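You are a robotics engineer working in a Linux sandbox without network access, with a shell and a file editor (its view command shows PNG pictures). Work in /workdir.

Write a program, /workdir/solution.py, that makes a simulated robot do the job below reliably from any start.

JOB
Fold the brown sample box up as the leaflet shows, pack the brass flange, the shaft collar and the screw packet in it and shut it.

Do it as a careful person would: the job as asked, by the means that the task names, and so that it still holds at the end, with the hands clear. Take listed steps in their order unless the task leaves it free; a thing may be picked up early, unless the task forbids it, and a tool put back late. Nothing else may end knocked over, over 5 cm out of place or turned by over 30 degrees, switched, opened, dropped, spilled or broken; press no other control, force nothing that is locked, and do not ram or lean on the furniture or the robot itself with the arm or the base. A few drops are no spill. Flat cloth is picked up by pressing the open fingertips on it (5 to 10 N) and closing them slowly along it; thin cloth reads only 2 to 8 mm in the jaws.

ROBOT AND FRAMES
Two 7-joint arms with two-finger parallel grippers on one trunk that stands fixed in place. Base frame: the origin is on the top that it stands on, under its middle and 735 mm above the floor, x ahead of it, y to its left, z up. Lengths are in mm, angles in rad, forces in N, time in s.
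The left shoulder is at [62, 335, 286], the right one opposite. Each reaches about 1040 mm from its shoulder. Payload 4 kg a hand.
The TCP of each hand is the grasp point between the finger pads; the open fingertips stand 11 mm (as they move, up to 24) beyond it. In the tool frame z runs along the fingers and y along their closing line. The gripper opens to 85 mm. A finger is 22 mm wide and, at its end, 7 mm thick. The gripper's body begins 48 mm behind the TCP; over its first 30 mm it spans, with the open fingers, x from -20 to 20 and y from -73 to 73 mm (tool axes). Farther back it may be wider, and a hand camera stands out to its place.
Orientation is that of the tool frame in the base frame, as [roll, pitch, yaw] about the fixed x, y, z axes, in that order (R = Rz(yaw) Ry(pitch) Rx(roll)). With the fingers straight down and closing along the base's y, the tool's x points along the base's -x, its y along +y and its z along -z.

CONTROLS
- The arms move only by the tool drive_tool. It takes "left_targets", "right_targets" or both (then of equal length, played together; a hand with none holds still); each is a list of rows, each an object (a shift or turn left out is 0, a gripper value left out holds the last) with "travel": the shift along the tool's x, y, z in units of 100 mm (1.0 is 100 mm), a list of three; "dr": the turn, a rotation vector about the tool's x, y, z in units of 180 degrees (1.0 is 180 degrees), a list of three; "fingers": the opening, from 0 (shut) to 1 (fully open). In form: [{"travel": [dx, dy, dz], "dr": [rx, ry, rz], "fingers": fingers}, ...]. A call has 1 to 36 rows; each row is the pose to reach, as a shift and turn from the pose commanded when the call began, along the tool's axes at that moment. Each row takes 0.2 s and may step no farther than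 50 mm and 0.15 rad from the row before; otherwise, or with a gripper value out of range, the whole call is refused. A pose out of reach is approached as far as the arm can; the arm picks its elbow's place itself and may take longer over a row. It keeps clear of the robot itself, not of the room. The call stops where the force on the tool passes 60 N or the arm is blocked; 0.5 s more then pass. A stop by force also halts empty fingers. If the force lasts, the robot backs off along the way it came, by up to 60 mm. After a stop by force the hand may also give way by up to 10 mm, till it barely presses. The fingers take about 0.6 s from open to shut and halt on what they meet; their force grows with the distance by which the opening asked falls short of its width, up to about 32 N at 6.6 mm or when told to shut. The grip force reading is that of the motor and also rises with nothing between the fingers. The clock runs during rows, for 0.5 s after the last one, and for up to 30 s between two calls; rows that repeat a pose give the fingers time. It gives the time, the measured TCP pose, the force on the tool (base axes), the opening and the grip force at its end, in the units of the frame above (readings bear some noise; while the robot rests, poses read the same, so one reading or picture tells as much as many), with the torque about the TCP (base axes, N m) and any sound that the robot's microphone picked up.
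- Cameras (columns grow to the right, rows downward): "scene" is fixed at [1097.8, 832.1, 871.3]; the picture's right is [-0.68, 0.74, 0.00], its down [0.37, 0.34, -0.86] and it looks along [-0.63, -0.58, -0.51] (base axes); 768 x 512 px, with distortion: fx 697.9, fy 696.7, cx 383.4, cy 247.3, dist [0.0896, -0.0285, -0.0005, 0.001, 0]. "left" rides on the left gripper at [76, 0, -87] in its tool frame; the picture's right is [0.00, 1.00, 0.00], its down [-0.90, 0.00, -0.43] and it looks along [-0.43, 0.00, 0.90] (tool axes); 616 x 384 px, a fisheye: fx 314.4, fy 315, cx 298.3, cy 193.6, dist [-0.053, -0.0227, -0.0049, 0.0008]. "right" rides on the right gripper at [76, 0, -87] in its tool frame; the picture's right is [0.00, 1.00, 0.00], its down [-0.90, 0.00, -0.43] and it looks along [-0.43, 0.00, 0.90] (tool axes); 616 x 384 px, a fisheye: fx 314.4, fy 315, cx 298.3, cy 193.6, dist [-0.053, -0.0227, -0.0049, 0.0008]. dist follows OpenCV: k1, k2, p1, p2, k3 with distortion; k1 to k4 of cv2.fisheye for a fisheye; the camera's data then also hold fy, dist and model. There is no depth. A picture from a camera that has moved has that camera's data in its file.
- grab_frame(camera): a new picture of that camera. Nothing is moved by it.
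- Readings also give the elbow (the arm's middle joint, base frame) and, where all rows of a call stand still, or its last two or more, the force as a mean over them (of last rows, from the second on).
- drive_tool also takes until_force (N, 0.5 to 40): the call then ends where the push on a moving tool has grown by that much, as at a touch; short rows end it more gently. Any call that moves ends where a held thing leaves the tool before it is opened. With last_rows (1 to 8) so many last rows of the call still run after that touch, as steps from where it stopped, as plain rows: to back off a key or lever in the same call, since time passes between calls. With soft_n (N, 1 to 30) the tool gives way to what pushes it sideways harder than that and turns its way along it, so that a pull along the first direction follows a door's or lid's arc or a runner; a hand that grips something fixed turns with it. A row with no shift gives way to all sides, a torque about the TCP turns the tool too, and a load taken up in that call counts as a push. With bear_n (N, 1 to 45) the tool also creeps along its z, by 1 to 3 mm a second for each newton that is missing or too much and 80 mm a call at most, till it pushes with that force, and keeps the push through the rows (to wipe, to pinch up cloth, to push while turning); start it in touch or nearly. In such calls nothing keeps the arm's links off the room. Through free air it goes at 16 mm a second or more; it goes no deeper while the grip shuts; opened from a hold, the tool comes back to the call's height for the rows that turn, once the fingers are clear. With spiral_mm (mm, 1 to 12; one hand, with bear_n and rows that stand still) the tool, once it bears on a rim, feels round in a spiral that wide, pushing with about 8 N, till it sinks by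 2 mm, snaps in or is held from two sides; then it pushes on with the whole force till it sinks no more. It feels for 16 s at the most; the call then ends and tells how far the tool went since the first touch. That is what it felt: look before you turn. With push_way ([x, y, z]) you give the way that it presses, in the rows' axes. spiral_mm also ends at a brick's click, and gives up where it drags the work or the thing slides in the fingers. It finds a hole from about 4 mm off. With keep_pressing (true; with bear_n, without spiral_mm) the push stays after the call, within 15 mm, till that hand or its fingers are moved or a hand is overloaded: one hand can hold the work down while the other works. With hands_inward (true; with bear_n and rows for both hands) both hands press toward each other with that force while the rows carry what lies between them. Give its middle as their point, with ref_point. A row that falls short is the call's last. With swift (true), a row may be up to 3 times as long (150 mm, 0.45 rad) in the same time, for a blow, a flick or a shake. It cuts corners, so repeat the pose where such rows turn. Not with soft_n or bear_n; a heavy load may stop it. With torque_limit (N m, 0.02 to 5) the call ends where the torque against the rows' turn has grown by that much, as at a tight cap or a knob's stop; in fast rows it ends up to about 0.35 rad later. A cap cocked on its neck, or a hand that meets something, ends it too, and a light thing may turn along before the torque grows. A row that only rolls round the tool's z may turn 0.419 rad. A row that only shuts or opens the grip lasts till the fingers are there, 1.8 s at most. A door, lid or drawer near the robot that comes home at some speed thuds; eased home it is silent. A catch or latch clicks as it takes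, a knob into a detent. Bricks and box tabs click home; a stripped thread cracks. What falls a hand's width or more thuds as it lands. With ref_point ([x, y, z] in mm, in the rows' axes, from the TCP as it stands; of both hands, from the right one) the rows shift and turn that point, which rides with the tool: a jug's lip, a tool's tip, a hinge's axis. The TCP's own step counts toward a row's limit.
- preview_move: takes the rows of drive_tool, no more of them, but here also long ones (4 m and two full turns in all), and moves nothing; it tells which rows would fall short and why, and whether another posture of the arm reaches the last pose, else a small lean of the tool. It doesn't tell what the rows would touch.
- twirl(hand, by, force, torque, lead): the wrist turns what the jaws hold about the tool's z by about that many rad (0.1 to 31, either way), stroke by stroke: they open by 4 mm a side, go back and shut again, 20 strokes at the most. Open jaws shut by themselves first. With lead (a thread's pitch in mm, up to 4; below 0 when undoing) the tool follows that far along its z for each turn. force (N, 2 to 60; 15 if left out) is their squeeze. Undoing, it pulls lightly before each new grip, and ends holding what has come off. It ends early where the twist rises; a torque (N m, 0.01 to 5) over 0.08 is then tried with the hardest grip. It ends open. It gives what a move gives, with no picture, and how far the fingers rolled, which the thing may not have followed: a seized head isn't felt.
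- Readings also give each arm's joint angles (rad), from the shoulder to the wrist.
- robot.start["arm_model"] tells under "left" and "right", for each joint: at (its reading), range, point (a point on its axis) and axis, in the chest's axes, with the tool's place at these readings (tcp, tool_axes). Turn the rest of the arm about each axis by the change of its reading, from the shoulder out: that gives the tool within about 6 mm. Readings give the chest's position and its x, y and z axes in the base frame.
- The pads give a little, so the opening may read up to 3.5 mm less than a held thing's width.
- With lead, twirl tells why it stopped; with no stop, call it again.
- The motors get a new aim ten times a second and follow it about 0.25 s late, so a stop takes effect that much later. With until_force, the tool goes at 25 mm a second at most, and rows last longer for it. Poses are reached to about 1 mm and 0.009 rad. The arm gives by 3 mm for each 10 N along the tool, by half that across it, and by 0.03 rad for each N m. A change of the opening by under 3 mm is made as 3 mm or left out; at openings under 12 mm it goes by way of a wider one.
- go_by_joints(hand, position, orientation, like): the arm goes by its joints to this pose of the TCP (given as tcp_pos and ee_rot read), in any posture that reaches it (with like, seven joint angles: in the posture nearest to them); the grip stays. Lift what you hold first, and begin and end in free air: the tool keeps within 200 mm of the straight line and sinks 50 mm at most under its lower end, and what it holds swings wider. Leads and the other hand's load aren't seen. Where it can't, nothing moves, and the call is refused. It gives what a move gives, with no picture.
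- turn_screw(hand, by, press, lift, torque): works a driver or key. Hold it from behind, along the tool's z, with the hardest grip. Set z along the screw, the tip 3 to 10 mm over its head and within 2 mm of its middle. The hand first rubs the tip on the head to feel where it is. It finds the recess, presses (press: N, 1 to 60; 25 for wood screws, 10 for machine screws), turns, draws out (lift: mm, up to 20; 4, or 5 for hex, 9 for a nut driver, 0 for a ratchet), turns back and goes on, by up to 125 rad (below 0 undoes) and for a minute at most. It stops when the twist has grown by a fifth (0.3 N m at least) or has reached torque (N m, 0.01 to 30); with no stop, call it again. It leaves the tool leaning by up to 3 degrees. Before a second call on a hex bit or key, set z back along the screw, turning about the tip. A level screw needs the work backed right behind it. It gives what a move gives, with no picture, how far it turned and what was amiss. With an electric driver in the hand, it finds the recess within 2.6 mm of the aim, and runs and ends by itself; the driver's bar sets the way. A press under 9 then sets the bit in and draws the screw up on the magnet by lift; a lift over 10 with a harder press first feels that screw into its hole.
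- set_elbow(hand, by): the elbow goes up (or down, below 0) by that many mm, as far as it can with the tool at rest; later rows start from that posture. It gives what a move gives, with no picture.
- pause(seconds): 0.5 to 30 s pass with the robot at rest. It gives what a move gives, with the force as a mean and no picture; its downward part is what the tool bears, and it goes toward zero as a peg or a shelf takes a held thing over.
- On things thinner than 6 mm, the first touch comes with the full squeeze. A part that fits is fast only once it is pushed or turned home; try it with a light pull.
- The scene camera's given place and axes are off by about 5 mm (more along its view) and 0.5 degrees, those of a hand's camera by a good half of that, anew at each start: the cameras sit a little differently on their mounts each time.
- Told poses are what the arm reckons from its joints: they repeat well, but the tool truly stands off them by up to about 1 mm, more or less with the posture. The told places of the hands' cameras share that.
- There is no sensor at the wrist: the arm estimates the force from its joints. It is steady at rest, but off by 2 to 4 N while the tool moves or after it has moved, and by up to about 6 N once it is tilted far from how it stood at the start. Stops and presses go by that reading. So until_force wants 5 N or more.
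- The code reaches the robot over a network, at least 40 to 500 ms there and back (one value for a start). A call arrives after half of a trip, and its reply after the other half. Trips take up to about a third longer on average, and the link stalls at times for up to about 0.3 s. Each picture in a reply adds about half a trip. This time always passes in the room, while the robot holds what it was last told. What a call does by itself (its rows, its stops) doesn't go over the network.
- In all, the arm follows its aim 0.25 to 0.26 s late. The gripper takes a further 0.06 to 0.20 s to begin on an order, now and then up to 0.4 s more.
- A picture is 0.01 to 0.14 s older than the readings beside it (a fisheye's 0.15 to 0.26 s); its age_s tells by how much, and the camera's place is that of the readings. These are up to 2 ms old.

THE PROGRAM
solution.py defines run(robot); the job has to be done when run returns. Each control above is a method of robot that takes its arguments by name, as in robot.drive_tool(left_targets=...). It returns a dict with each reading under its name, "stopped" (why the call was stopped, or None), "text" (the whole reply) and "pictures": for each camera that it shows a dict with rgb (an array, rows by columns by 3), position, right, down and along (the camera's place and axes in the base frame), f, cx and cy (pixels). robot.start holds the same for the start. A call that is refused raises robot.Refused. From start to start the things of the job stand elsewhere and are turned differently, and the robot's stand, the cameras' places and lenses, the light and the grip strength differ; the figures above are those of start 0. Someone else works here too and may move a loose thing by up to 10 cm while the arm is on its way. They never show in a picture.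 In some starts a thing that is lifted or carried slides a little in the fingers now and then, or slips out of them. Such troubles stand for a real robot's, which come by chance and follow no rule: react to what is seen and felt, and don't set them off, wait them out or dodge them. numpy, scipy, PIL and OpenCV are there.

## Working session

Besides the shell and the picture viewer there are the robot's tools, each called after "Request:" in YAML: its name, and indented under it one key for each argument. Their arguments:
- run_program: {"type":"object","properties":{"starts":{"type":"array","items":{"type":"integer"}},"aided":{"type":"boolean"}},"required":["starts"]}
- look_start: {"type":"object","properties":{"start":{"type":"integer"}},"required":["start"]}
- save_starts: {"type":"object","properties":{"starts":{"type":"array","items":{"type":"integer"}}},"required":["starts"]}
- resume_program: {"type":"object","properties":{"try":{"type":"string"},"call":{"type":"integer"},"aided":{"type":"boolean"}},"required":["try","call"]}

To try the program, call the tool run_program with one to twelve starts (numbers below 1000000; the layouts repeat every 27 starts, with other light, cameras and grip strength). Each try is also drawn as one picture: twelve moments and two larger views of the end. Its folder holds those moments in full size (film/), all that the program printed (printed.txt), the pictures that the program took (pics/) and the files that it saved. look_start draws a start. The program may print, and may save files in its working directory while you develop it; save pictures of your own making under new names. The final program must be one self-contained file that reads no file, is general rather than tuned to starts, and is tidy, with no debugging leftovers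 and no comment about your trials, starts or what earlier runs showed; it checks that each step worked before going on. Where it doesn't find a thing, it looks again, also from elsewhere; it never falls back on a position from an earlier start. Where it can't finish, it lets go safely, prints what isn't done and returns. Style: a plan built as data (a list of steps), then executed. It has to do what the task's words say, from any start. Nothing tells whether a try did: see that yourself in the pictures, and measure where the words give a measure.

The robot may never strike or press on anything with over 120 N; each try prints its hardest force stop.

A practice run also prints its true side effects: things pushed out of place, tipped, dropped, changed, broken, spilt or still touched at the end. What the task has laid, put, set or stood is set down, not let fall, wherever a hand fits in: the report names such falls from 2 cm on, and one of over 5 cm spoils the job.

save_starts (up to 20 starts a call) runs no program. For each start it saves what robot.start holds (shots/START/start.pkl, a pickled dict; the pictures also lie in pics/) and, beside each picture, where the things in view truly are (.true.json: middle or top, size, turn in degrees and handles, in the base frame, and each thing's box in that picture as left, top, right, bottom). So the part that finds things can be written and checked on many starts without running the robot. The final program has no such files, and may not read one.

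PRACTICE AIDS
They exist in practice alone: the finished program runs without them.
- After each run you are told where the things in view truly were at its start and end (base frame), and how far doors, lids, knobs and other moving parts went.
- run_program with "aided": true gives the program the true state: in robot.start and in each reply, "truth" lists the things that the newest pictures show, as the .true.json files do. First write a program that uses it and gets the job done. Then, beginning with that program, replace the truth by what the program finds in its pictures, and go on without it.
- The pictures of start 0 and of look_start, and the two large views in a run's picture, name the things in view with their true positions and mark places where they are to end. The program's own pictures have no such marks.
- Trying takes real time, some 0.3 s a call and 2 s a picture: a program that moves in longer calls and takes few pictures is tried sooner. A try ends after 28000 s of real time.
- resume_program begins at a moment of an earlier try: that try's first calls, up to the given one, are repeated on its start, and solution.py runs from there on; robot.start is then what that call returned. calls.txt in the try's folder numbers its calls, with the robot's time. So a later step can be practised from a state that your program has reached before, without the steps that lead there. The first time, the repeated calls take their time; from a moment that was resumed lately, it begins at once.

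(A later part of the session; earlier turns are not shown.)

```bash
cd /workdir/src; cat e_see.py
```

```text
# ------------------------------------------------------------------------------------ seeing

def robot_balls():
    """Balls over the parts of the robot that stand still: the arms' bases and the camera pole."""
    balls = [(*SHOULDER[hand][:2], z, 50 if z < 240 else 62) for hand in HANDS for z in range(0, 301, 30)]
    balls += [(0, 0, z, 48) for z in (0, 25)] + [(x, 0, 88, 29) for x in range(-60, 41, 20)]
    balls += [(-0.3 * (z - 90), 0, z, 22) for z in range(110, 600, 30)]
    return np.array(balls, float)


ROBOT = robot_balls()
NEAR_TABLE = at_height(grid(np.arange(0, 281, 10), np.arange(-550, 551, 10)), 0)
PALE_GREEN = np.float32([-0.08, -0.07, 5.1])  # about log(red / green), log(blue / green) and log(green) of the table


def table_cells(size):
    return grid(np.arange(-250, 550, size), np.arange(-700, 700, size))


def ring_mean(image, inner, outer):
    distance = norm(grid(*[np.arange(-outer, outer + 1)] * 2))
    kernel = ((distance >= inner) & (distance <= outer)).astype("f4")
    return cv2.filter2D(image.astype("f4"), -1, kernel / kernel.sum())


def unclipped(rgb):
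    """Red burns out first on brightly lit card; its green and blue tell how red it is."""
    red, green, blue = np.moveaxis(rgb.astype("f4"), -1, 0)
    likely = green * np.minimum((green / (blue + 1))**0.65, 1.25)
    return np.dstack([np.where(red > 250, np.maximum(red, likely), red), green, blue])


class View:
    """One picture, with its colours taken relative to the table's."""

    def __init__(self, camera, picture, mounts, tints, in_the_way):
        self.camera, self.picture, self.mounts, self.in_the_way = camera, picture, mounts, in_the_way
        light = np.log(cv2.GaussianBlur(unclipped(picture["rgb"]), (0, 0), 0.7) + 4)
        self.colour = np.dstack([light[..., 0] - light[..., 1], light[..., 2] - light[..., 1], light[..., 1]])
        spots = self.colours(NEAR_TABLE)[:, self.open_to(NEAR_TABLE)].T
        spots = spots[(spots[:, 0] < 0.12) & (spots[:, 2] > 3.9)]
        if camera not in tints and len(spots) > 400:
            greyness = spots[:, 0] + spots[:, 1]
            tints[camera] = np.median(spots[greyness < np.percentile(greyness, 30) + 0.04], 0)
        tint = tints.get(camera, PALE_GREEN)
        bare = spots[norm(spots[:, :2] - tint[:2]) < 0.05]
        self.colour -= np.median(bare, 0) if len(bare) > 50 else tint

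    def eye(self, mount=None):
        """The camera's place and axes, corrected for how it sits on its mount."""
        mount = self.mounts[self.camera] if mount is None else mount
        axes = np.column_stack([self.picture[key] for key in ("right", "down", "along")])
        return self.picture["position"] + axes @ mount[:3], axes @ turn(mount[3:])

    def colours(self, points):
        """Warmth, blueness and brightness at points (rows, columns, 3); NaN outside the picture."""
        position, axes = self.eye()
        x, y, z = np.moveaxis((points - position) @ axes, -1, 0)
        off_axis = np.hypot(x, y) + 1e-9
        angle, k = np.arctan2(off_axis, z), self.picture["dist"]
        if self.picture["model"] == "fisheye":
            spread, seen = angle * np.polyval([*k[::-1], 1], angle**2), angle < 1.03
        else:
            slope = np.tan(np.minimum(angle, 0.8))
            spread, seen = slope * np.polyval([k[4], k[1], k[0], 1], slope**2), angle < 0.8
        u = np.where(seen, self.picture["cx"] + self.picture["f"] * spread * x / off_axis, -9)
        v = self.picture["cy"] + self.picture["fy"] * spread * y / off_axis
        found = cv2.remap(self.colour, u.astype("f4"), v.astype("f4"), cv2.INTER_LINEAR,
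                          borderValue=(np.nan,) * 3)
        return np.moveaxis(found, -1, 0)

    def open_to(self, points):
        """Which points are not hidden behind the robot."""
        position = self.eye()[0]
        rays = points - position
        length = norm(rays)[..., None]
        centres, radii = self.in_the_way[:, :3] - position, self.in_the_way[:, 3]
        along = rays @ centres.T / length
        hit = (norm(centres)**2 - along**2 < radii**2) & (along > 0) & (along < length + radii)
        return ~hit[..., norm(centres) > radii + 12].any(-1)

    def pixel_size(self, points):
        return norm(points - self.eye()[0]) / self.picture["f"]


def is_table(colours):
    warm, blue, bright = colours
    return (np.abs(warm) < 0.065) & (np.abs(blue) < 0.09) & (bright > -1.3)


def is_ground(colours):
    """Table, or the floor beyond its edge."""
    warm, blue, bright = colours
    return is_table(colours) | ((np.abs(warm - 0.15) < 0.06) & (np.abs(warm - blue - 0.23) < 0.075) & (bright > -1))


def is_card(colours):
    warm, blue, bright = colours
    return (np.abs(warm - 0.44) < 0.26) & (warm - blue > 0.35) & (blue > -0.1 - 1.3 * warm) & (bright > -1.5)


def cast(points, eye):
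    """Where points appear on the table top, seen from eye."""
    stretch = eye[2] / np.maximum(eye[2] - points[..., 2:], 0.15 * eye[2])
    return eye[:2] + (points[..., :2] - eye[:2]) * stretch


def in_box_frame(point, place):
    return turn(-UP * place[2]) @ (point - [place[0], place[1], 0])


def silhouette(frames, eye, size):
    """The box's image on the table top as a square mask round the box frame's origin."""
    mask = np.zeros((int(800 / size),) * 2, np.uint8)
    for name, frame in frames.items():
        corners = (cast(slab(name) @ frame.T, eye)[:, ::-1] + 400) / size
        cv2.fillConvexPoly(mask, cv2.convexHull((corners * 16).round().astype("i4")), 1, shift=4)
    return mask


def search_box(views, angles, around, shift, swing):
    """The place, within shift mm and swing degrees of around, where card and table fit best."""
    size, half = 4, 100
    span = np.arange(-half - shift // size, half + shift // size) * size
    cells = at_height(grid(around[0] + span, around[1] + span), 0)
    yaws = around[2] + np.arange(-swing, swing + 1, 4.0)
    scores = 0
    for view in views:
        colours = view.colours(cells)
        card, table = is_card(colours).astype("f4"), is_table(colours).astype("f4")
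        evidence = card * (cv2.dilate(table, np.ones((25, 25))) + 0.3) - table * 1.3
        layers = []
        for yaw in yaws:
            eye = in_box_frame(view.eye()[0], (*around[:2], yaw))
            mask = silhouette(panel_frames(angles), eye, size)
            mask = cv2.warpAffine(mask, cv2.getRotationMatrix2D((half, half), yaw, 1), mask.shape)
            pattern = 2.0 * mask - cv2.dilate(mask, np.ones((15, 15)))
            layers.append(cv2.matchTemplate(evidence, pattern.astype("f4"), cv2.TM_CCORR))
        scores = scores + np.array(layers)
    k, i, j = np.unravel_index(np.argmax(scores), scores.shape)
    return np.array([around[0] + span[i + half], around[1] + span[j + half], yaws[k]])


RIMS = {name: [np.vstack(part) for part in zip(rim(name, 6, 0), rim(name, 6, CARD))] for name in PANELS}
Edges = namedtuple("Edges", "view panel point normal ray weight missed")


def find_edges(view, place, angles, reach):
    """Along the box's expected outline: where card truly gives way to ground, within reach mm."""
    position, axes = view.eye()
    frames, eye = panel_frames(angles), in_box_frame(position, place)
    mask = silhouette(frames, eye, 0.5)
    panel = np.concatenate([np.full(len(RIMS[name][0]), i) for i, name in enumerate(frames)])
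    flat, way = (np.vstack([RIMS[name][k] for name in frames]) for k in (0, 1))
    matrices = np.array(list(frames.values()))[panel]
    spot, ahead = (cast(np.einsum("nij,nj->ni", matrices, p), eye) for p in (flat, flat + way))
    normal = (ahead - spot)[:, ::-1] * (1, -1) / np.maximum(norm(ahead - spot), 1e-6)[:, None]

    def covered(offset):
        i, j = np.clip((spot + normal * offset + 400) * 2, 0, 1599).round().astype(int).T
        return mask[i, j] > 0

    normal[covered(1.0)] *= -1
    keep = covered(-1.0) & covered(-3) & ~covered(0.8) & ~covered(3) & ~covered(6)
    panel, flat, normal = panel[keep], flat[keep], placed(at_height(normal[keep], 0), (0, 0, place[2]))
    spot = placed(at_height(spot[keep], 0), place)
    pixel = np.maximum(view.pixel_size(spot), 0.5)
    steps = np.arange(-60, 61)
    offsets = steps * pixel[:, None] / 2
    colours = view.colours(spot[:, None] + normal[:, None] * offsets[..., None])
    card, ground = (ndimage.uniform_filter1d(test(colours) * 1.0, 5) > 0.7 for test in (is_card, is_ground))
    fit = np.roll(card, 5, 1) & np.roll(ground, -6, 1) & (np.abs(steps) < 50) & (np.abs(offsets) <= reach)
    brown = colours[0] - colours[1]
    fall = np.nan_to_num(np.roll(brown, 2, 1) - np.roll(brown, -2, 1))
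    best = np.argmax(np.where(fit, fall + 1 - 0.08 * np.abs(offsets) / reach, 0), 1).clip(9, 111)
    profile = np.take_along_axis(brown, best[:, None] + np.arange(-7, 8), 1)
    inside, outside = profile[:, :3].mean(1), profile[:, -3:].mean(1)
    found = fit.any(1) & (inside - outside > 0.15)
    share = ((profile[:, 2:-2] - outside[:, None]) / np.maximum(inside - outside, 0.1)[:, None]).clip(0, 1)
    edge = spot + normal * ((steps[best] - 5.5 + share.sum(1)) * pixel / 2)[:, None]
    each, beyond = np.arange(len(spot)), np.minimum(2 * reach / pixel + 2, 55).astype(int)
    missed = ~found & (ground[each, 60 - beyond] | (card & (colours[2] > -0.3))[each, 60 + beyond])
    blur = pixel * np.hypot(1, dot(edge - position, normal) / position[2])
    return Edges(view, panel[found], flat[found], normal[found, :2], ((edge - position) @ axes)[found],
                 1 / (0.4 + blur[found]), panel[missed])


Fit = namedtuple("Fit", "place angles found missed spread")


def fit_box(views, place, angles, reaches=(12, 5, 3), calibrate=()):
    """Fit the box's place and the bent creases, and if asked the mounts of cameras, to its outline."""
    bent = [name for name, angle in angles.items() if angle]
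    first = np.r_[place, [angles[name] for name in bent], np.zeros(6 * len(calibrate))]
    leeway = np.r_[100, 100, 30, [1.5] * len(bent), [1, 1, 2, 0.1, 0.1, 0.1] * len(calibrate)]

    def unpack(x):
        mounts = x[3 + len(bent):].reshape(-1, 6)
        return x[:3], {**angles, **dict(zip(bent, x[3:]))}, dict(zip(calibrate, mounts))

    def errors(x):
        place, angles, mounts = unpack(x)
        matrices, parts = np.array(list(panel_frames(angles).values())), []
        for e in edges:
            position, axes = e.view.eye(mounts.get(e.view.camera))
            model = cast(placed(np.einsum("nij,nj->ni", matrices[e.panel], e.point), place), position)
            rays = e.ray @ axes.T
            seen = position[:2] - rays[:, :2] * position[2] / rays[:, 2:]
            off = ((seen - model) * e.normal).sum(1) * e.weight
            parts.append(off / (1 + (off / 0.8)**2)**0.3)
        return np.r_[np.concatenate(parts), (x - first) / leeway]

    x = first
    for reach in reaches:
        edges = [find_edges(view, *unpack(x)[:2], reach) for view in views]
        result = least_squares(errors, x, x_scale=leeway.clip(0, 1), max_nfev=12)
        x = result.x
        views[0].mounts.update(unpack(x)[2])
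    spread = np.sqrt(np.diag(np.linalg.inv(result.jac.T @ result.jac)))[:3] * (1, 1, 3)
    edges = [find_edges(view, *unpack(x)[:2], 2.5) for view in views]
    return Fit(*unpack(x)[:2], np.concatenate([e.panel for e in edges]),
               np.concatenate([e.missed for e in edges]), spread.max())


def search_shape(views, place, angles, old, new):
    """The angles, for creases that were to go from old to new, at which the box covers the most card."""
    size, seen = 1.6, []
    cells = at_height(grid(*[np.arange(-400, 400, size)] * 2), 0)
    for view in views:
        colours = view.colours(placed(cells.reshape(-1, 3), place).reshape(cells.shape))
        seen.append((in_box_frame(view.eye()[0], place), is_card(colours).astype(int) - is_ground(colours)))

    def score(trial):
        frames = panel_frames({**angles, **trial})
        return (sum(evidence[silhouette(frames, eye, size) > 0].sum() for eye, evidence in seen)
                - sum(abs(trial[name] - new[name]) for name in new))

    first = next(iter(new))
    best = max(({**part_way(old, new, other), first: part_way(old, new, part)[first]}
                for part in np.linspace(0, 1.1, 23) for other in ((0, 0.4, 0.7, 1, 1.3, 1.6) if len(new) > 1 else (1,))),
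               key=score)
    for name in [*new] * min(2, len(new)):
        best = max(({**best, name: best[name] + change} for change in range(-30, 31, 3)), key=score)
    return {**angles, **best}


def fit_fold(views, place, angles, old, new):
    """Like fit_box, for a box whose creases may be anywhere between old and new."""
    fit = fit_box(views, place, {**angles, **new})
    return fit_box(views, fit.place, search_shape(views, fit.place, angles, old, new)) if new else fit


def sound(fit):
    return len(fit.found) >= 30 and len(fit.missed) < 0.25 * len(fit.found) and fit.spread < 0.8


def item_marks(name, colours):
    """How well each spot of a top view with 2 mm cells looks like the middle of this item."""
    warm, blue, bright = colours
    if name == "brass flange":
        gold = (warm > 0.15) & (blue < -0.25 - warm)
        return ring_mean(gold, 4, 9) - ring_mean(gold, 14, 17)
    if name == "screw packet":
        green, white = packet_colours(colours)
        packet = green | (white & (ndimage.distance_transform_edt(~green) < 17))
        packet = cv2.morphologyEx(packet.astype("u1"), cv2.MORPH_CLOSE,
                                  cv2.getStructuringElement(cv2.MORPH_ELLIPSE, (19, 19)))
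        return ring_mean(packet, 0, 12) - ring_mean(packet, 19, 23)
    steel = (warm > -0.03) & (warm < 0.2) & (blue > -0.09) & ~(is_table(colours) & (bright < 0.25))
    bright = np.nan_to_num(bright)
    bore = (ring_mean(bright, 6, 9) - ring_mean(bright, 0, 3)) / 0.4
    ground = 1.6 * ring_mean(is_table(colours) | is_card(colours), 14, 17)
    return (ring_mean(steel, 6, 9) - ring_mean(steel, 14, 17)) * bore.clip(0, 1) * ground.clip(0, 1)


def packet_colours(colours):
    """Green like the packet, and white like its label."""
    warm, blue, bright = colours
    return (warm < -0.16) & (blue < 0.1), (blue > 0.04) & (bright > 0.2)


def find_item(name, views, cells, floor=0.0):
    """The place (x, y, yaw of its width) of an item among cells (2 mm apart), or None."""
    cells = at_height(cells, floor + (15 if name == "shaft collar" else 9))
    total, weights, tops = 0, 1e-9, []
    for view in views:
        tops.append(view.colours(cells))
        visible = np.kron(view.open_to(cells[::4, ::4]), np.ones((4, 4)))[:cells.shape[0], :cells.shape[1]]
        weight = (ring_mean(visible * np.isfinite(tops[-1][0]), 0, 10) > 0.8) / view.pixel_size(cells)**3
        total, weights = total + weight * item_marks(name, tops[-1]), weights + weight
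    marks = cv2.GaussianBlur(total / weights, (0, 0), 1.5)
    best = np.unravel_index(np.argmax(marks), marks.shape)
    if marks[best] < 0.35:
        return None
    if name != "screw packet":
        return np.r_[cells[best][:2], 0]
    green, white = packet_colours(max(tops, key=lambda top: item_marks(name, top)[best]))
    patches, distance = ndimage.label(white)[0], norm(cells - cells[best])
    label = np.isin(patches, patches[white & (distance < 14)]) | (distance < 5)
    blob = cells[(green | label) & (distance < 40)][:, :2].astype("f4")
    middle, (length, width), yaw = cv2.minAreaRect(blob)
    return np.r_[middle, yaw + 90 * (width < length)]
```

```bash
cd /workdir/src; cat f_room.py g_plan.py | cut -c1-220 | head -300
```

```text
# ---------------------------------------------------------------------------------- the room

CELL = 5
FREE_AIR = 80.0  # fingertips this high bear on nothing, so the hand is where it was told to be
REARMOST, FARTHEST = -230.0, 500.0  # the hands stay between these, as a wall may stand beyond either
TALLEST = 275.0  # no thing on the table is taller


def disc(diameter):
    return cv2.getStructuringElement(cv2.MORPH_ELLIPSE, (diameter // CELL | 1,) * 2)


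def distance_to(mask):
    """Distance from each cell to the masked ones, below 0 within them."""
    if not mask.any():
        return np.full(mask.shape, 999.0)
    return (ndimage.distance_transform_edt(mask == 0) - ndimage.distance_transform_edt(mask)) * CELL


class Room:
    """The table, the robot's fixed parts and whatever stands tall, as maps of distances."""

    def __init__(self):
        self.cells = at_height(table_cells(CELL), 0)
        self.heights = np.arange(0, 500, CELL, dtype="f4")
        self.table = self.tall = np.full(self.cells.shape[:2], 999.0)
        ahead = (self.cells[..., :1] + 0 * self.heights).astype("f4")
        self.field = np.minimum(FARTHEST - ahead, ahead - REARMOST)
        for *centre, radius in ROBOT:
            level = (norm(self.cells[..., :2] - centre[:2])[..., None]**2).astype("f4")
            np.minimum(self.field, np.sqrt(level + (self.heights - centre[2])**2) - radius, out=self.field)

    def learn(self, views, blank):
        """Map the table round the flat blank. What hides much of it from every side stands tall."""
        def filled(corners):
            return cv2.fillConvexPoly(np.zeros_like(seen), corners.round().astype("i4"), 1)

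        seen = np.max([cv2.morphologyEx(is_table(view.colours(self.cells)).astype("u1"), cv2.MORPH_OPEN, disc(25))
                       for view in views], 0)
        bare = seen | cv2.morphologyEx(self.mask(box_points({}), [blank]), cv2.MORPH_CLOSE, disc(130))
        labels = ndimage.label(bare)[0]
        top = np.argwhere(seen & (labels == self.read(labels, placed([(0, 0, 0)], blank))))[:, ::-1].astype("f4")
        self.table = -distance_to(filled(cv2.convexHull(top)))
        hidden = filled(cv2.boxPoints(cv2.minAreaRect(top))) & (bare == 0) & (self.field[..., 0] > 25)
        self.tall = distance_to(hidden & (distance_to(cv2.morphologyEx(hidden, cv2.MORPH_OPEN, disc(90))) < 20))
        beside, above = self.tall[..., None].astype("f4"), self.heights - TALLEST
        self.field = np.minimum(self.field, np.maximum(beside, above))
        self.tall = np.minimum(self.tall, FARTHEST - self.cells[..., 0])

    def index(self, points, shape):
        corner = self.cells[0, 0]
        return tuple(np.clip(((points[..., k] - corner[k]) / CELL + 0.5).astype(int), 0, size - 1)
                     for k, size in enumerate(shape))

    def read(self, chart, points):
        return chart[self.index(points, chart.shape)]

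    def mask(self, points, places):
        """The cells that these box-frame points cover at any of the places."""
        mask = np.zeros(self.cells.shape[:2], "u1")
        mask[self.index(placed(points, places), mask.shape)] = 1
        return mask

    def margin(self, hand, poses, places):
        """For each place: the least leeway of the hand at these poses, in reach and in the room."""
        frames = thinned(np.array([np.r_[wrist_of(p), 150 * p.R[:, 0], 150 * p.R[:, 2]] for p in poses]), 24)
        balls = thinned(np.vstack([hand_balls(pose) for pose in poses]), 14)
        wrists, turns = placed(frames[:, :3], places), places * (0, 0, 1)
        margin = reach_margin(hand, wrists, placed(frames[:, 3:6] / 150, turns),
                              placed(frames[:, 6:] / 150, turns)).min(1)
        for some in (balls[first::4] for first in range(4)):
            live = margin > -20
            gaps = self.read(self.field, placed(some[:, :3], places[live])) - some[:, 3]
            margin[live] = np.minimum(margin[live], gaps.min(1))
        along = forearm_of(hand, wrists[live])[0]
        gaps = [self.read(self.field, wrists[live] - along * back).min(1) - LINK for back in (80, 160, 240)]
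        margin[live] = np.min([margin[live], *gaps], 0)
        return margin


def thinned(rows, spacing):
    return rows[np.unique((rows / spacing).round(), axis=0, return_index=True)[1]]


# ------------------------------------------------------------------------------------ moving

REACH, ROOM, EDGE, THINGS, ARM = range(5)  # the kinds of leeway
AT_EASE = {hand: upright(hand, 35 * SIDE[hand], OVERHEAD, 35 * SIDE[hand]) for hand in HANDS}


class Arms:
    """Moves the hands and keeps track of what they were last told."""

    def __init__(self, robot, room):
        self.robot, self.room, self.reply = robot, room, robot.start
        self.told = {hand: self.measured(hand) for hand in HANDS}
        self.dice, self.clicks = np.random.default_rng(0), 0
        self.things = np.array([(0, 0, -999.0, 0)])  # balls over the box and the items
        self.load = {hand: np.zeros((0, 4)) for hand in HANDS}  # balls over what it holds, tool frame

    def measured(self, hand):
        axes = Rotation.from_euler("xyz", self.reply[hand + "_ee_rot"]).as_matrix()
        gap = float(np.clip(self.reply[hand + "_opening"], 0, 85))
        return Pose(np.array(self.reply[hand + "_tcp_pos"], float), axes, gap)

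    def call(self, control, **arguments):
        try:
            self.reply = getattr(self.robot, control)(**arguments)
        except self.robot.Refused as refusal:
            raise Trouble(f"{control} was refused: {refusal}")
        self.clicks += "".join(re.findall("heard.*", self.reply["text"])).count("click")

    def move(self, hand, poses, step=46.0, **options):
        """Straight lines through the poses, in rows of at most step mm."""
        rows, last = [], self.told[hand]
        for pose in poses:
            spin = Rotation.from_matrix(last.R.T @ pose.R).as_rotvec(degrees=True)
            count = int(np.ceil(max(norm(pose.p - last.p) / step, norm(spin) / 8.5, 1) - 1e-6))
            for part in np.arange(1, count + 1) / count:
                rows.append(Pose(last.p + (pose.p - last.p) * part, last.R @ turn(spin * part), pose.gap))
            last = pose
        if rows:
            self.move(hand, rows[self.drive(hand, rows[:36], options):], step, **options)

    def drive(self, hand, rows, options):
        """One call; gives the number of rows done. Card that slides out of the fingers is no fault."""
        start = self.told[hand]
        targets = [{"travel": (start.R.T @ (row.p - start.p) / 100).tolist(),
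                    "dr": (Rotation.from_matrix(start.R.T @ row.R).as_rotvec() / np.pi).tolist(),
                    "fingers": float(np.clip(row.gap / 85, 0, 1))} for row in rows]
        self.call("drive_tool", **{hand + "_targets": targets}, **options)
        reached, stopped = self.measured(hand)._replace(gap=rows[-1].gap), self.reply["stopped"]
        drifted = tip_of(reached)[2] > FREE_AIR and norm(reached.p - rows[-1].p) > 1
        astray = stopped or drifted or "bear_n" in options or "short by" in self.reply["text"]
        self.told[hand] = reached if astray else rows[-1]
        if stopped and "left the tool" in stopped and not len(self.load[hand]):
            return int(re.search(r"row (\d+)", stopped)[1]) - 1
        if stopped and "until_force" not in options:
            raise Trouble(f"the {hand} hand was stopped: {stopped}")
        return len(rows)

    def grip(self, hand, gap):
        self.move(hand, [self.told[hand]._replace(gap=gap)])
        return self.reply[hand + "_opening"]

    def press(self, hand, force):
        """Bear straight down and keep that push until this hand is moved."""
        pose = self.told[hand]
        self.move(hand, [pose] * 6, bear_n=force, keep_pressing=True, push_way=(pose.R.T @ -UP).tolist())

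    def lower(self, hand, depth):
        """Lower the load by depth, or until it touches."""
        self.move(hand, [raised(self.told[hand], -depth)], step=4, until_force=12)

    def set_down(self, hand, depth):
        self.lower(hand, depth)
        self.load[hand] = np.zeros((0, 4))
        self.move(hand, [self.told[hand]._replace(gap=min(self.measured(hand).gap + 9, 85))] * 3)

    def wait(self, seconds):
        self.call("pause", seconds=seconds)

    def picture(self, camera):
        return self.robot.grab_frame(camera=camera)["pictures"][camera]

    def balls(self, hand, pose=None, load=None):
        pose, load = pose or self.told[hand], self.load[hand] if load is None else load
        return np.r_[arm_balls(hand, pose), np.c_[pose.p + load[:, :3] @ pose.R.T, load[:, 3]]]

    def leeway(self, hand, poses, load=None):
        """Least distances along the poses, one for each kind of leeway; only a load minds the table's edge."""
        load = self.load[hand] if load is None else load
        balls = np.vstack([self.balls(hand, pose, load) for pose in poses])
        frames = np.array([(wrist_of(pose), pose.R[:, 0], pose.R[:, 2]) for pose in poses])
        low = balls[balls[:, 2] <= max(balls[:, 2].min(), self.things[:, 2].max() + 60)]
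        off_base = balls[norm(balls[:, :2] - SHOULDER[hand][:2]) > 130 * (balls[:, 3] == LINK)]
        edge = self.room.read(self.room.table, np.array([tip_of(pose) for pose in poses])).min() - 15
        return np.array([reach_margin(hand, *frames.swapaxes(0, 1)).min(),
                         (self.room.read(self.room.field, off_base) - off_base[:, 3]).min(),
                         edge if len(load) else 999,
                         ball_gap(low, self.things), ball_gap(balls, self.balls(OTHER[hand]))])

    def route(self, hand, start, goals, edge=8, things=10):
        """Poses to one of the goals that are as clear of everything as the ends are, or None.

        Where the straight way is barred, trees of paths grow from both ends until they meet.
        """
        needed = np.min([self.leeway(hand, [start]), self.leeway(hand, goals), (6, 12, edge, things, 20)], 0) - 2
        if self.leeway(hand, goals)[ARM] < -5:
            return None

        def clear(first, poses):
            return (self.leeway(hand, with_halves(first, poses)) >= needed).all()

        def grow(tree, target, most=None):
            offsets = (np.array([numbers for numbers, _ in tree]) - posture(hand, target)) * (1, 1, 1, 2, 4, 4)
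            path = tree[np.argmin(norm(offsets))][1]
            for pose in glide(hand, path[-1], target)[:most]:
                if not clear(path[-1], [pose]):
                    break
                path = path + [pose]
                tree.append((posture(hand, pose), path))
            return path

        def straightened(path):
            cuts = ((k, glide(hand, path[0], path[k])) for k in range(len(path) - 1, 0, -1))
            k, poses = next((k, poses) for k, poses in cuts if k == 1 or clear(path[0], poses))
            return poses + (straightened(path[k:]) if k < len(path) - 1 else [])

        def plain(way):
            return next((poses for poses in (way(hand, start, goal) for goal in goals[:20]) if clear(start, poses)), None)

        if plain(glide):
            return plain(glide)
        ahead, back = ([(posture(hand, pose), [pose]) for pose in roots] for roots in ([start], goals))
        for count, numbers in enumerate(self.postures(hand, start, goals[0])):
            first, second = (ahead, back) if count % 2 else (back, ahead)
            there = grow(first, posed(hand, numbers, goals[0].gap), 3)
            met = grow(second, there[-1])
            if met[-1] is there[-1]:
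                path = there + met[-2::-1]
                return straightened(path if first is ahead else path[::-1])
        return plain(over_the_top)

    def postures(self, hand, start, goal):
        """Random postures to steer by. A load stays low for as long as there is hope."""
        lowest = min(start.p[2], goal.p[2])
        numbers = self.dice.uniform((-250, -650, lowest, -150, -35, -35),
                                    (500, 650, OVERHEAD + 20, 150, 35, 35), (1000, 6))
        if len(self.load[hand]):
            numbers[:200, 4:] = posture(hand, goal)[4:]
            numbers[:700, 2] = lowest + np.repeat((0, 12, 30), (200, 300, 200))
        return numbers

    def way_to(self, hand, start, goal, things=10):
        """A route; if need be with the other hand out of the way, and beyond the table's edge."""
        route = self.route(hand, start, [goal], things=things)
        if not route:
            self.retire()
            route = self.route(hand, start if len(self.load[hand]) else self.told[hand], [goal], -200, things)
        if not route:
            raise Trouble(f"no free way for the {hand} hand")
        return route

    def travel(self, hand, goal):
        """Through free air to goal. The other hand steps aside if it is in the way."""
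        self.make_room(hand, [goal], 0)
        direct = glide(hand, self.told[hand], goal)
        if self.leeway(hand, direct)[ARM] < -60:
            self.make_room(hand, direct, 20)
        self.move(hand, self.way_to(hand, self.told[hand], goal))
        self.raise_elbow(hand)

    def arrive(self, hand, goal):
        self.travel(hand, goal)
        if norm(self.told[hand].p - goal.p) > 8:
            raise Trouble(f"the {hand} hand fell short")

    def make_room(self, hand, poses, gap):
        """Take the other hand aside if it is nearer than gap to these poses of this one."""
        other, busy = OTHER[hand], np.vstack([self.balls(hand, pose) for pose in poses])
        now = self.told[other]
        if ball_gap(busy, self.balls(other)) >= gap:
            return
        rests = [upright(other, bearing * SIDE[other], z, np.clip(roll_of(other, now), -90, 90), radius)
                 for bearing, z, radius in product(range(-40, 61, 20), (150, OVERHEAD), (290, 380))]
        rests = [rest._replace(gap=now.gap) for rest in rests if self.leeway(other, [rest]).min() > 10]
        gaps = np.array([ball_gap(busy, self.balls(other, rest)) for rest in rests])
        rests = [rest for rest, apart in zip(rests, gaps) if apart >= min(gap + 60, gaps.max())]
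        route = rests and self.route(other, now, sorted(rests, key=lambda rest: norm(rest.p - now.p)))
        self.move(other, route or [])

    def retire(self):
        """Take the empty hands high up to their own sides; whichever is free to go goes first."""
        for hand in HANDS * 2:
            if not len(self.load[hand]) and norm(self.told[hand].p - AT_EASE[hand].p) > 20:
                self.move(hand, self.route(hand, self.told[hand], [AT_EASE[hand]]) or [])

    def raise_elbow(self, hand):
        wrist = wrist_of(self.told[hand])
        if norm(wrist - FOREARM * forearm_of(hand, wrist)[0] - self.reply[hand + "_elbow"]) > 50:
            self.call("set_elbow", hand=hand, by=300)

    def unfold(self, hand):
        """From the start posture to the one that all strokes assume: elbow up and leaning forward."""
        pose = self.told[hand]
        self.move(hand, [raised(pose, max(0, OVERHEAD - pose.p[2]))])
        self.travel(hand, upright(hand, bearing_of(hand, pose), OVERHEAD, roll_of(hand, pose)))
        self.travel(hand, AT_EASE[hand])
        joints = self.reply[hand + "_joint angles"]
        if joints[1] < 0 or abs(joints[2]) > 0.3:
            self.call("go_by_joints", hand=hand, position=self.reply[hand + "_tcp_pos"],
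                      orientation=self.reply[hand + "_ee_rot"], like=[-0.6, 0.1, 0, 1.7, 0, 1.3, -0.6])
            self.told[hand] = self.measured(hand)


# ------------------------------------------------------------------- where the box should lie
```

```bash
cd /workdir/src; cat g_plan.py i_run.py
```

```text
# ------------------------------------------------------------------- where the box should lie

LATTICE = grid(np.arange(80, 321, 20), np.arange(-180, 181, 20), np.arange(-180, 180, 10))
PLACES = LATTICE.reshape(-1, 3)
PINCH_COST = 500.0  # taking hold of the box counts as much as sliding it this far
STEPS = [step for step in product((-1, 0, 1), repeat=3) if step > (0, 0, 0)]
# no grip: the flat blank is dragged, or shoved round; steps: how it can go in the lattice; price: per mm
Means = namedtuple("Means", "hand grip steps price")
Slide = namedtuple("Slide", "hand grip places")


def apart(a, b):
    """How far two places differ, about in mm at the box's rim."""
    return np.hypot(norm((a - b)[..., :2]), 2.5 * wrap((a - b)[..., 2]))


def nearest_place(place):
    return int(np.argmin(apart(PLACES, place)))


def shortfall(margin):
    """The cost of a margin: none when it is ample, steep when it is nearly or quite used up."""
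    return 5 * np.maximum(16 - margin, 0)**2 + 3000 * (margin < 0)


def means_to_slide(angles):
    """Either hand may pinch an upright side wall, if there is one."""
    pinches = [Means(hand, tip(-76 * SIDE[side], 0, 26, aim(camera)), STEPS, 1)
               for hand, side, camera in product(HANDS, ("right", "left"), (90, -90)) if angles.get(side + " side")]
    return pinches or [Means(None, None, [step for step in STEPS if not step[2]], 5), Means(None, None, STEPS[:1], 12)]


def way_margins(room, ways, places):
    """For each way, each hand as the working one and each place: the least leeway of both arms."""
    known, margins = {}, np.zeros((len(ways), 2, len(places)))

    def margin_of(hand, poses):
        key = hand, np.array([np.r_[pose.p, pose.R[:, 0]] for pose in poses]).tobytes()
        if key not in known:
            known[key] = room.margin(hand, poses, places)
        return known[key]

    def from_above(hand, poses, where):
        """Points over the upper arm, the forearm, the wrist and the hand's widest part."""
        wrists, housings = (placed(thinned(np.array(points), 70), where)[..., :2] for points in (
            [wrist_of(pose) for pose in poses], [pose.p + pose.R @ (70, 0, -153) for pose in poses]))
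        upper, fore = (np.concatenate([SHOULDER[hand][:2] * (1 - part) + wrists * part for part in parts], 1)
                       for parts in ((0, 0.12), (0.55, 0.7, 0.85)))
        return upper, fore, wrists, housings

    for (i, way), (j, worker) in product(enumerate(ways), enumerate(HANDS)):
        roles = (worker, poses_of(way, "work")), (OTHER[worker], poses_of(way, "hold"))
        borne = [tip_of(stroke.poses[-1]) for stroke in way if stroke.press or stroke.dwell]
        margin = np.min([margin_of(*role) for role in roles]
                        + [room.read(room.table, placed(borne, places)).min(1) - 8], 0)
        live = margin > -20
        arms = [from_above(*role, places[live]) for role in roles]
        for (upper, fore, _, _), (_, other_fore, wrists, housings) in arms, arms[::-1]:
            for a, b, least in (fore, other_fore, 120), (fore, wrists, 100), (upper, wrists, 100), (upper, housings, 100):
                margin[live] = np.minimum(margin[live], norm(a[:, :, None] - b[:, None]).min((1, 2)) - least)
        margins[i, j] = margin
    return margins


def box_margin(room, angles, places):
    """How well the box lies at each place: on the table, and clear of all that stands there."""
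    points = thinned(box_points(angles), 15)
    standing = placed(np.r_[points[points[:, 2] > 8], [(0, 0, 30)]], places)
    weight = placed([(0, 0, 0), (0, 50, 0)], places)
    return np.min([room.read(room.field, standing).min(1), room.read(room.table, weight).min(1) - 45,
                   room.read(room.tall, placed(points, places)).min(1)], 0)


class Planner:
    """Finds the places for all folds that need the least sliding, working back from the last fold."""

    def __init__(self, room, folds, place):
        self.room, self.costs, self.onward = room, {}, {}
        later = self.work_back(folds, range(2, len(folds)), np.zeros(len(PLACES)))
        orders = folds, [folds[1], folds[0], *folds[2:]]  # either side wall may come first
        best = min(orders, key=lambda order: self.work_back(order, (0, 1), later)[nearest_place(place)])
        self.work_back(best, (0, 1), later)

    def work_back(self, folds, steps, cost):
        self.folds, self.before = folds, [{}]
        for fold in folds:
            self.before.append({**self.before[-1], **fold.angles})
        for k in reversed(steps):
            key = k, folds[k].name
            if key not in self.costs:
                margin = self.fold_margins(k, PLACES).max((0, 1))
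                near_edge = np.maximum(130 - self.room.read(self.room.table, PLACES), 0)
                self.costs[key] = shortfall(margin) * np.where(margin < 0, 100, 1) + near_edge
            cost = self.spread(k, cost + self.costs[key])
        return cost

    def fold_margins(self, k, places):
        stages = [part_way(*self.before[k:k + 2], part) for part in (0.3, 1)]
        lying = np.min([box_margin(self.room, angles, places) for angles in stages], 0)
        margins = np.tile(lying, (len(self.folds[k].ways), 2, 1))
        live = lying > -20
        margins[..., live] = np.minimum(way_margins(self.room, self.folds[k].ways, places[live]), lying[live])
        return margins

    def spread(self, k, cost):
        """The cost of each place, if the box may first be slid from there to a cheaper one."""
        count, angles = len(PLACES), self.before[k]
        means = means_to_slide(angles)
        under_robot = self.room.read(self.room.field, placed(thinned(box_points(angles), 25), PLACES)).min(1)
        toll = 1 + shortfall(box_margin(self.room, angles, PLACES) + 6) / 100 + (under_robot < 0)
        nodes, goal = np.arange(count).reshape(LATTICE.shape[:3]), count * (len(means) + 1)
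        edges = [(np.full(count, goal), np.arange(count), cost + 1)]
        for layer, (hand, grip, steps, rate) in enumerate(means, 1):
            margin = self.room.margin(hand, [grip._replace(gap=30)], PLACES) if grip else np.full(count, 99)
            free = np.flatnonzero(margin > 2)
            edges.append((free, free + layer * count, PINCH_COST / 2 + shortfall(margin[free]) / 4))
            for step in steps:
                other = np.roll(nodes, step, (0, 1, 2)).ravel()[free]
                length = apart(PLACES[free], PLACES[other])
                ok = (margin[other] > 2) & (length < 40)
                price = length * np.maximum(toll[free], toll[other]) * rate
                edges.append((free[ok] + layer * count, other[ok] + layer * count, price[ok]))
        a, b, price = (np.concatenate(part) for part in zip(*edges))
        graph = sparse.csr_matrix((price, (a, b)), (goal + 1,) * 2)
        total, self.onward[k] = dijkstra(graph, directed=False, indices=goal, return_predecessors=True)
        return total[:count]

    def slides(self, k, place):
        """The slides that take the box from place to where fold k is best made."""
        node, slides, last_layer = nearest_place(place), [], 0
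        while self.onward[k][node] >= 0:
            layer, spot = divmod(node, len(PLACES))
            if layer and not last_layer:
                slides.append(Slide(*means_to_slide(self.before[k])[layer - 1][:2], []))
            if layer:
                slides[-1].places.append(PLACES[spot])
            node, last_layer = self.onward[k][node], layer
        return slides

    def nudge(self, k, place):
        """A slide to the nearest of the places that were weighed."""
        goal = PLACES[nearest_place(place)]
        best = max(means_to_slide(self.before[k]), key=lambda means: means.grip is None or self.room.margin(
            means.hand, [means.grip], np.array([place, goal])).min())
        return Slide(best.hand, best.grip, [goal])

    def swept(self, steps, place):
        """Distance of each table cell from all that box and fingers cover in these folds, and the last place."""
        mask = self.room.mask(box_points(self.before[steps.start], 12), [place])
        for k in steps:
            places = [place] + [spot for slide in self.slides(k, place) for spot in slide.places]
            place = places[-1]
            tips = np.array([tip_of(pose) for way in self.folds[k].ways for pose in poses_of(way, "work")])
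            mask |= self.room.mask(box_points(self.before[k], 12), places)
            mask |= self.room.mask(tips[tips[:, 2] < 30], [place])
        return distance_to(cv2.morphologyEx(mask, cv2.MORPH_CLOSE, disc(130))), place


def attempt_step(job, what, step, *arguments):
    for attempt in range(TRIES):
        try:
            if attempt:
                job.recover()
            step(job, *arguments)
            return True
        except Trouble as trouble:
            print(f"Trying to {what}: {trouble}.")
    return False


def run(robot):
    job = Job(robot)
    for number, entry in enumerate(PLAN):
        if not attempt_step(job, *entry):
            attempt_step(job, "let go", Job.let_go)
            print("Not done:", "; ".join(entry[0] for entry in PLAN[number:]))
            return
    print("The box is folded, packed and shut.")
```

```bash
cd /workdir/src; head -290 h_job.py
```

```text
# --------------------------------------------------------------------------------- the items

# In an item's frame the fingers close along y and the wrist leans toward x.
# widths: across y, and across x if that differs; low: how far down the fingertips may go;
# slot: its place in the box frame
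Item = namedtuple("Item", "widths radius low slot most_lean")
ITEMS = {
    "brass flange": Item((28,), 22, 9, (-41, 17, 0), 30),
    "shaft collar": Item((40,), 20, 6, (42, 17, 180), 30),
    "screw packet": Item((55, 36), 30, 6, (0, -24, 90), 20),
}
Grasp = namedtuple("Grasp", "hand pose width lean")
LIFT, OVER_WALL, HOVER = 15, 52, 80


def grasps(item, most_lean, sides):
    """Ways to take an item, in its frame and with the fingers open; the most upright come first."""
    for lean, (side, width), hand, camera in product(range(0, most_lean + 1, 10), enumerate(item.widths[:sides]),
                                                     HANDS, (0, 180)):
        corner = (7 * cos(camera) * min(1, lean / 20), 0)
        pose = tip(0, 0, item.low + 4 * sin(lean), aim(camera, 0, lean), corner, width)
        yield Grasp(hand, carried(pose, (0, 0, 90 * side))._replace(gap=width + 26), width, lean)


def item_balls(name, place, z=9):
    rim_points = heading(np.arange(0, 360, 45.0)) * (ITEMS[name].radius - 9)
    return np.c_[placed(rim_points + UP * z, place), np.full(8, 9.0)]


def load_of(name, grasp):
    """Balls over the item in the hand, in the tool frame."""
    balls = item_balls(name, (0, 0, 0))
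    return np.c_[(balls[:, :3] - grasp.pose.p) @ grasp.pose.R, balls[:, 3]]


def within(inner, outer):
    """A place that is given in the frame of another place, in the base frame."""
    return np.r_[placed([(*inner[:2], 0)], outer)[0, :2], inner[2] + outer[2]]


# ----------------------------------------------------------------------------------- the job

class Job:
    def __init__(self, robot):
        self.room = Room()
        self.arms = Arms(robot, self.room)
        self.mounts = {camera: np.zeros(6) for camera in HANDS}
        self.tints, self.overviews, self.planner = {}, [], None
        self.place, self.angles = None, {}
        self.bending = {}, {}  # angles before and after a fold whose outcome has not been seen yet
        self.items, self.packed = {}, {}  # places in the base frame; places in the box frame
        self.in_hand = None  # the item being moved, until it is seen where it should be

    # looking

    def view(self, camera):
        in_the_way = np.vstack([ROBOT] + [self.arms.balls(hand) for hand in HANDS])
        return View(camera, self.arms.picture(camera), self.mounts, self.tints, in_the_way)

    def note_things(self, but=None):
        points = placed(box_points(self.angles, 12), self.place)
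        self.items.update({name: within(slot, self.place) for name, slot in self.packed.items()})
        balls = [item_balls(name, place) for name, place in self.items.items() if name != but]
        self.arms.things = np.vstack([np.c_[points, np.full(len(points), 2.0)], *balls])

    def look_at(self, hand, spot, bearing):
        """A view of a spot on the table, from as near to that bearing as the hand can go."""
        options = [carried(Pose(np.array([back, 0, z]), aim(0), 85.0), (*spot[:2], bearing + turned))
                   for turned, back, z in sorted(product(range(-180, 180, 20), (30, 80, 140), (165, 210, OVERHEAD)),
                                                 key=lambda o: abs(o[0]) + o[1] / 2 + o[2] / 2)]
        pose = next((pose for pose in options if self.arms.leeway(hand, [pose])[:ARM].min() > 12), None)
        if pose:
            self.arms.travel(hand, pose)
        return self.view(hand)

    def look_round(self, attempt, place=None):
        middle = within((0, 30, 0), self.place if place is None else place)
        return [self.look_at(hand, middle, SIDE[hand] * (80, 20, 130)[attempt % 3]) for hand in HANDS]

    def sightings(self, views):
        """Fits of the box: in these views, then in others, searching ever more widely."""
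        place = self.place
        for attempt in range(5):
            fit = fit_fold(views, place, self.angles, *self.bending)
            yield fit
            views = self.overview(0) if attempt == 3 else self.look_round(attempt, place if attempt > 1 else None)
            place = search_box(views, fit.angles, self.place, *((280, 92) if attempt else (120, 40)))
        yield fit_fold(views, place, self.angles, *self.bending)

    def locate(self, views):
        """Find the box anew; gives how far off it was."""
        fit = next(filter(sound, self.sightings(views)), None)
        if not fit:
            raise Trouble("the box is not to be seen")
        moved, self.place, self.angles = apart(fit.place, self.place), fit.place, fit.angles
        self.bending = {}, {}
        self.note_things()
        return moved

    def box_is_gone(self, *hands):
        edges = [find_edges(self.view(hand), self.place, self.angles, 4) for hand in hands]
        return sum(len(e.missed) - 0.3 * len(e.panel) for e in edges) > 10

    def find(self, name, views=()):
        """Find an item near where it was, else by looking there from other sides, else anywhere."""
        for attempt in range(4):
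            if name in self.items:
                cells = grid(*[np.arange(c - 150, c + 150, 2) for c in self.items[name][:2]])
                if attempt or not views:
                    hand = "left" if self.items[name][1] > 0 else "right"
                    views = [self.look_at(hand, self.items[name], SIDE[hand] * (0, 60, -60, 120)[attempt])]
            if attempt == 3 or name not in self.items:
                views, cells = views if attempt == 0 and views else self.overview(attempt), table_cells(2)
            found = find_item(name, views, cells)
            if found is not None:
                self.items[name] = found
                self.note_things()
                return found
        raise Trouble(f"the {name} is not to be seen")

    def overview(self, attempt):
        """Views from high up: first over the middle, then from beside and ahead of each arm."""
        views = []
        for bearing, roll in (-30, 30), (95, 0), (35, 35):
            for hand in HANDS:
                self.arms.travel(hand, upright(hand, SIDE[hand] * bearing, OVERHEAD, SIDE[hand] * (roll - 25 * attempt)))
                views.append(self.view(hand))
        return views

    # getting ready

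    def unfold_arms(self):
        for hand in sorted(HANDS, key=lambda hand: SIDE[hand] * self.arms.told[hand].p[1]):
            self.arms.unfold(hand)

    def survey(self):
        for attempt in range(3):
            self.overviews = self.overview(attempt)
            views = self.overviews[:2]
            place = fit_box(views, search_box(views, {}, (180, 0, 0), 300, 180), {}).place
            edges = [find_edges(view, place, {}, 10) for view in views]
            if sum(len(e.panel) - 2 * len(e.missed) for e in edges) > 60:
                self.place = place
                self.room.learn(self.overviews, self.place)
                for name in ITEMS:
                    self.find(name, self.overviews)
                return
        raise Trouble("the blank is not to be seen")

    def calibrate(self):
        """Learn from the flat blank how the hands' cameras sit on their mounts."""
        views = self.look_round(1) + self.look_round(0)
        self.place = fit_box(views[-2:], search_box(views[-2:], {}, self.place, 120, 40), {}).place
        views += [view for view in self.overviews if apart(fit_box([view], self.place, {}).place, self.place) < 12]
        fit = fit_box(views, self.place, {}, (10, 5, 3, 3), HANDS)
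        if not sound(fit):
            for mount in self.mounts.values():
                mount[:] = 0
            raise Trouble("the views of the blank disagree")
        self.place = fit.place
        self.note_things()

    def lay_out(self):
        self.planner = Planner(self.room, FOLDS, self.place)

    # moving the box

    def bring(self, k):
        """Slide the box to where fold k can be made; gives the best way and the working hand."""
        for attempt in range(10):
            self.clear_table(k)
            margins = self.planner.fold_margins(k, self.place[None])[..., 0]
            slides = self.planner.slides(k, self.place)
            flat = not self.planner.before[k]
            if margins.max() > (8 if flat else 3) - attempt and (attempt or flat or not slides):
                ways = self.planner.folds[k].ways
                i, j = np.unravel_index(np.argmax(margins.clip(None, 14)), margins.shape)
                return ways[i], HANDS[j]
            slides = slides or [self.planner.nudge(k, self.place)]
            if flat:
                self.shift_blank(slides[0].places[-1])
            else:
                for slide in slides:
                    self.slide(slide)
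        raise Trouble("the box cannot be brought within reach")

    def slide(self, slide):
        """Pinch a side wall and slide the box along these places."""
        arms, hand, grip = self.arms, slide.hand, slide.grip
        above = raised(grip, HOVER)._replace(gap=36.0)
        arms.travel(hand, carried(above, self.place))
        if self.locate([self.view(hand)]) > 8:
            raise Trouble("the box has been moved")
        path = [carried(grip, place) for place in slide.places]
        arms.make_room(hand, path, 130)
        arms.arrive(hand, carried(above, self.place))
        arms.move(hand, [carried(raised(above, z - HOVER), self.place) for z in (30, 15, 0)])
        if arms.grip(hand, 0) > 9:
            raise Trouble("the fingers caught more than the side wall")
        arms.move(hand, path + path[-1:], step=30)
        self.place = slide.places[-1]
        arms.grip(hand, 26)
        arms.move(hand, [raised(arms.told[hand], HOVER)])
        self.note_things()
        self.locate(self.look_round(0))

    def shift_blank(self, goal):
        """Take the flat blank a stretch toward goal and see where it has got to."""
        way, angle = goal[:2] - self.place[:2], wrap(goal[2] - self.place[2])
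        change = self.drag(way) if norm(way) > 2.5 * abs(angle) else self.shove(np.clip(angle, -15, 15))
        views = self.look_round(0)
        self.place = search_box(views, {}, self.place + change, 80, 32)
        self.locate(views)

    def shove(self, angle):
        """Turn the blank by pushing a side edge with a fingertip, far from the blank's middle."""
        options = []
        for (x, y), hand, camera in product(((119.5, -88), (121, -40), (109, 165), (109, 190)), HANDS, range(0, 360, 90)):
            lever, rest = y - BLANK_MIDDLE[1], x + (7 if camera % 180 else 11)
            depth, side = np.radians(abs(angle)) * (120**2 + lever**2) / abs(lever), np.sign(angle * lever)
            poses = [*landing(lambda z: tip(side * (rest + 8), y, z, aim(camera))).poses,
                     *(tip(side * (rest - depth + back), y, z, aim(camera)) for back, z in ((0, -0.7), (4, 0), (4, 100)))]
            path = [carried(pose, self.place) for pose in poses]
            balls = np.vstack([hand_balls(pose) for pose in path])
            margin = min(self.room.margin(hand, poses, self.place[None])[0],
                         self.room.read(self.room.table, tip_of(path[0])) - 10,
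                         *(ball_gap(balls, item_balls(name, place)) for name, place in self.items.items()))
            options.append((depth + shortfall(margin), margin, hand, path))
        _, margin, hand, path = min(options, key=lambda option: option[0])
        if margin < 0:
            raise Trouble("no hand can turn the blank")
        self.arms.make_room(hand, path, 30)
        self.arms.arrive(hand, path[0])
        self.arms.move(hand, path[1:-3])
        self.arms.move(hand, path[-3:-1], step=6)
        self.arms.move(hand, path[-1:])
        return UP * angle

    def drag(self, way):
        """Draw the blank along with a fingertip on it, which slips about as far."""
        stroke = np.r_[way * min(1.7, 110 / norm(way)), 0]
        spots = placed(at_height(grid(np.arange(-50, 51, 10), np.arange(-110, 211, 20)), 0).reshape(-1, 3), self.place)
        lever = spots - placed([BLANK_MIDDLE], self.place)
        cost = (np.abs(np.cross(lever, stroke)[:, 2]) - 0.15 * lever @ stroke) / norm(stroke)
        starts = np.repeat(spots - stroke / 5, 12, 0) + np.outer(np.tile(np.arange(0, 360, 30), len(spots)), UP)
        options = []
        for hand, lean, camera in product(HANDS, (0, 20), (0, 180)):
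            pose = tip(0, 0, CARD + 5 + 11 * sin(lean), aim(camera, 0, lean))
            margin = np.min([self.room.margin(hand, [pose, raised(pose, HOVER)], starts + stroke * part)
                             for part in (0, 0.5, 1)], 0)
            margin[self.room.read(self.room.table, at_height(starts + stroke, 0)) < 10] = -99
            total = np.repeat(cost, 12) + lean / 4 + shortfall(margin + 4)
            options.append((total.min(), hand, carried(pose, starts[np.argmin(total)])))
        _, hand, pose = min(options, key=lambda option: option[0])
        self.arms.make_room(hand, [pose, pose._replace(p=pose.p + stroke)], 30)
        self.arms.arrive(hand, raised(pose, HOVER))
        self.arms.move(hand, [raised(pose, 15), pose])
        self.arms.press(hand, 10)
        down = self.arms.told[hand]
        self.arms.move(hand, [down._replace(p=down.p + stroke)], step=12, bear_n=10,
                       push_way=(down.R.T @ -UP).tolist())
        self.arms.move(hand, [raised(self.arms.told[hand], HOVER)])
        return 0.6 * stroke

    # moving the items

    def pick_margins(self, name, grasp, places):
        self.note_things(but=name)
        margins, things = self.reach_of(grasp, places), self.arms.things[self.arms.things[:, 2] > 6]
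        for i in np.flatnonzero(margins > 0):
            margins[i] = min(margins[i], ball_gap(hand_balls(carried(grasp.pose, places[i])), things) + 8)
        return margins

    def picks(self, name, most_lean, sides):
        """Grasps that reach the item where it lies, each with the item's yaw that suits it best."""
        item, (x, y, yaw) = ITEMS[name], self.items[name]
        places = np.array([(x, y, yaw + a) for a in range(0, 360, 180 if len(item.widths) > 1 else 15)])
        for grasp in grasps(item, most_lean, sides):
            margins = self.pick_margins(name, grasp, places)
            if margins.max() > 5:
                yield grasp, places[np.argmax(margins)]

    def take(self, name, grasp, source):
        arms, hand, before = self.arms, grasp.hand, self.items[name]
        arms.travel(hand, carried(raised(grasp.pose, HOVER), source))
        found = self.find(name, [self.view(hand)])
        source = np.r_[found[:2], source[2] + wrap(2 * (found[2] - before[2])) / 2]
        if norm((found - before)[:2]) > 25 or self.pick_margins(name, grasp, source[None]) < 2:
```

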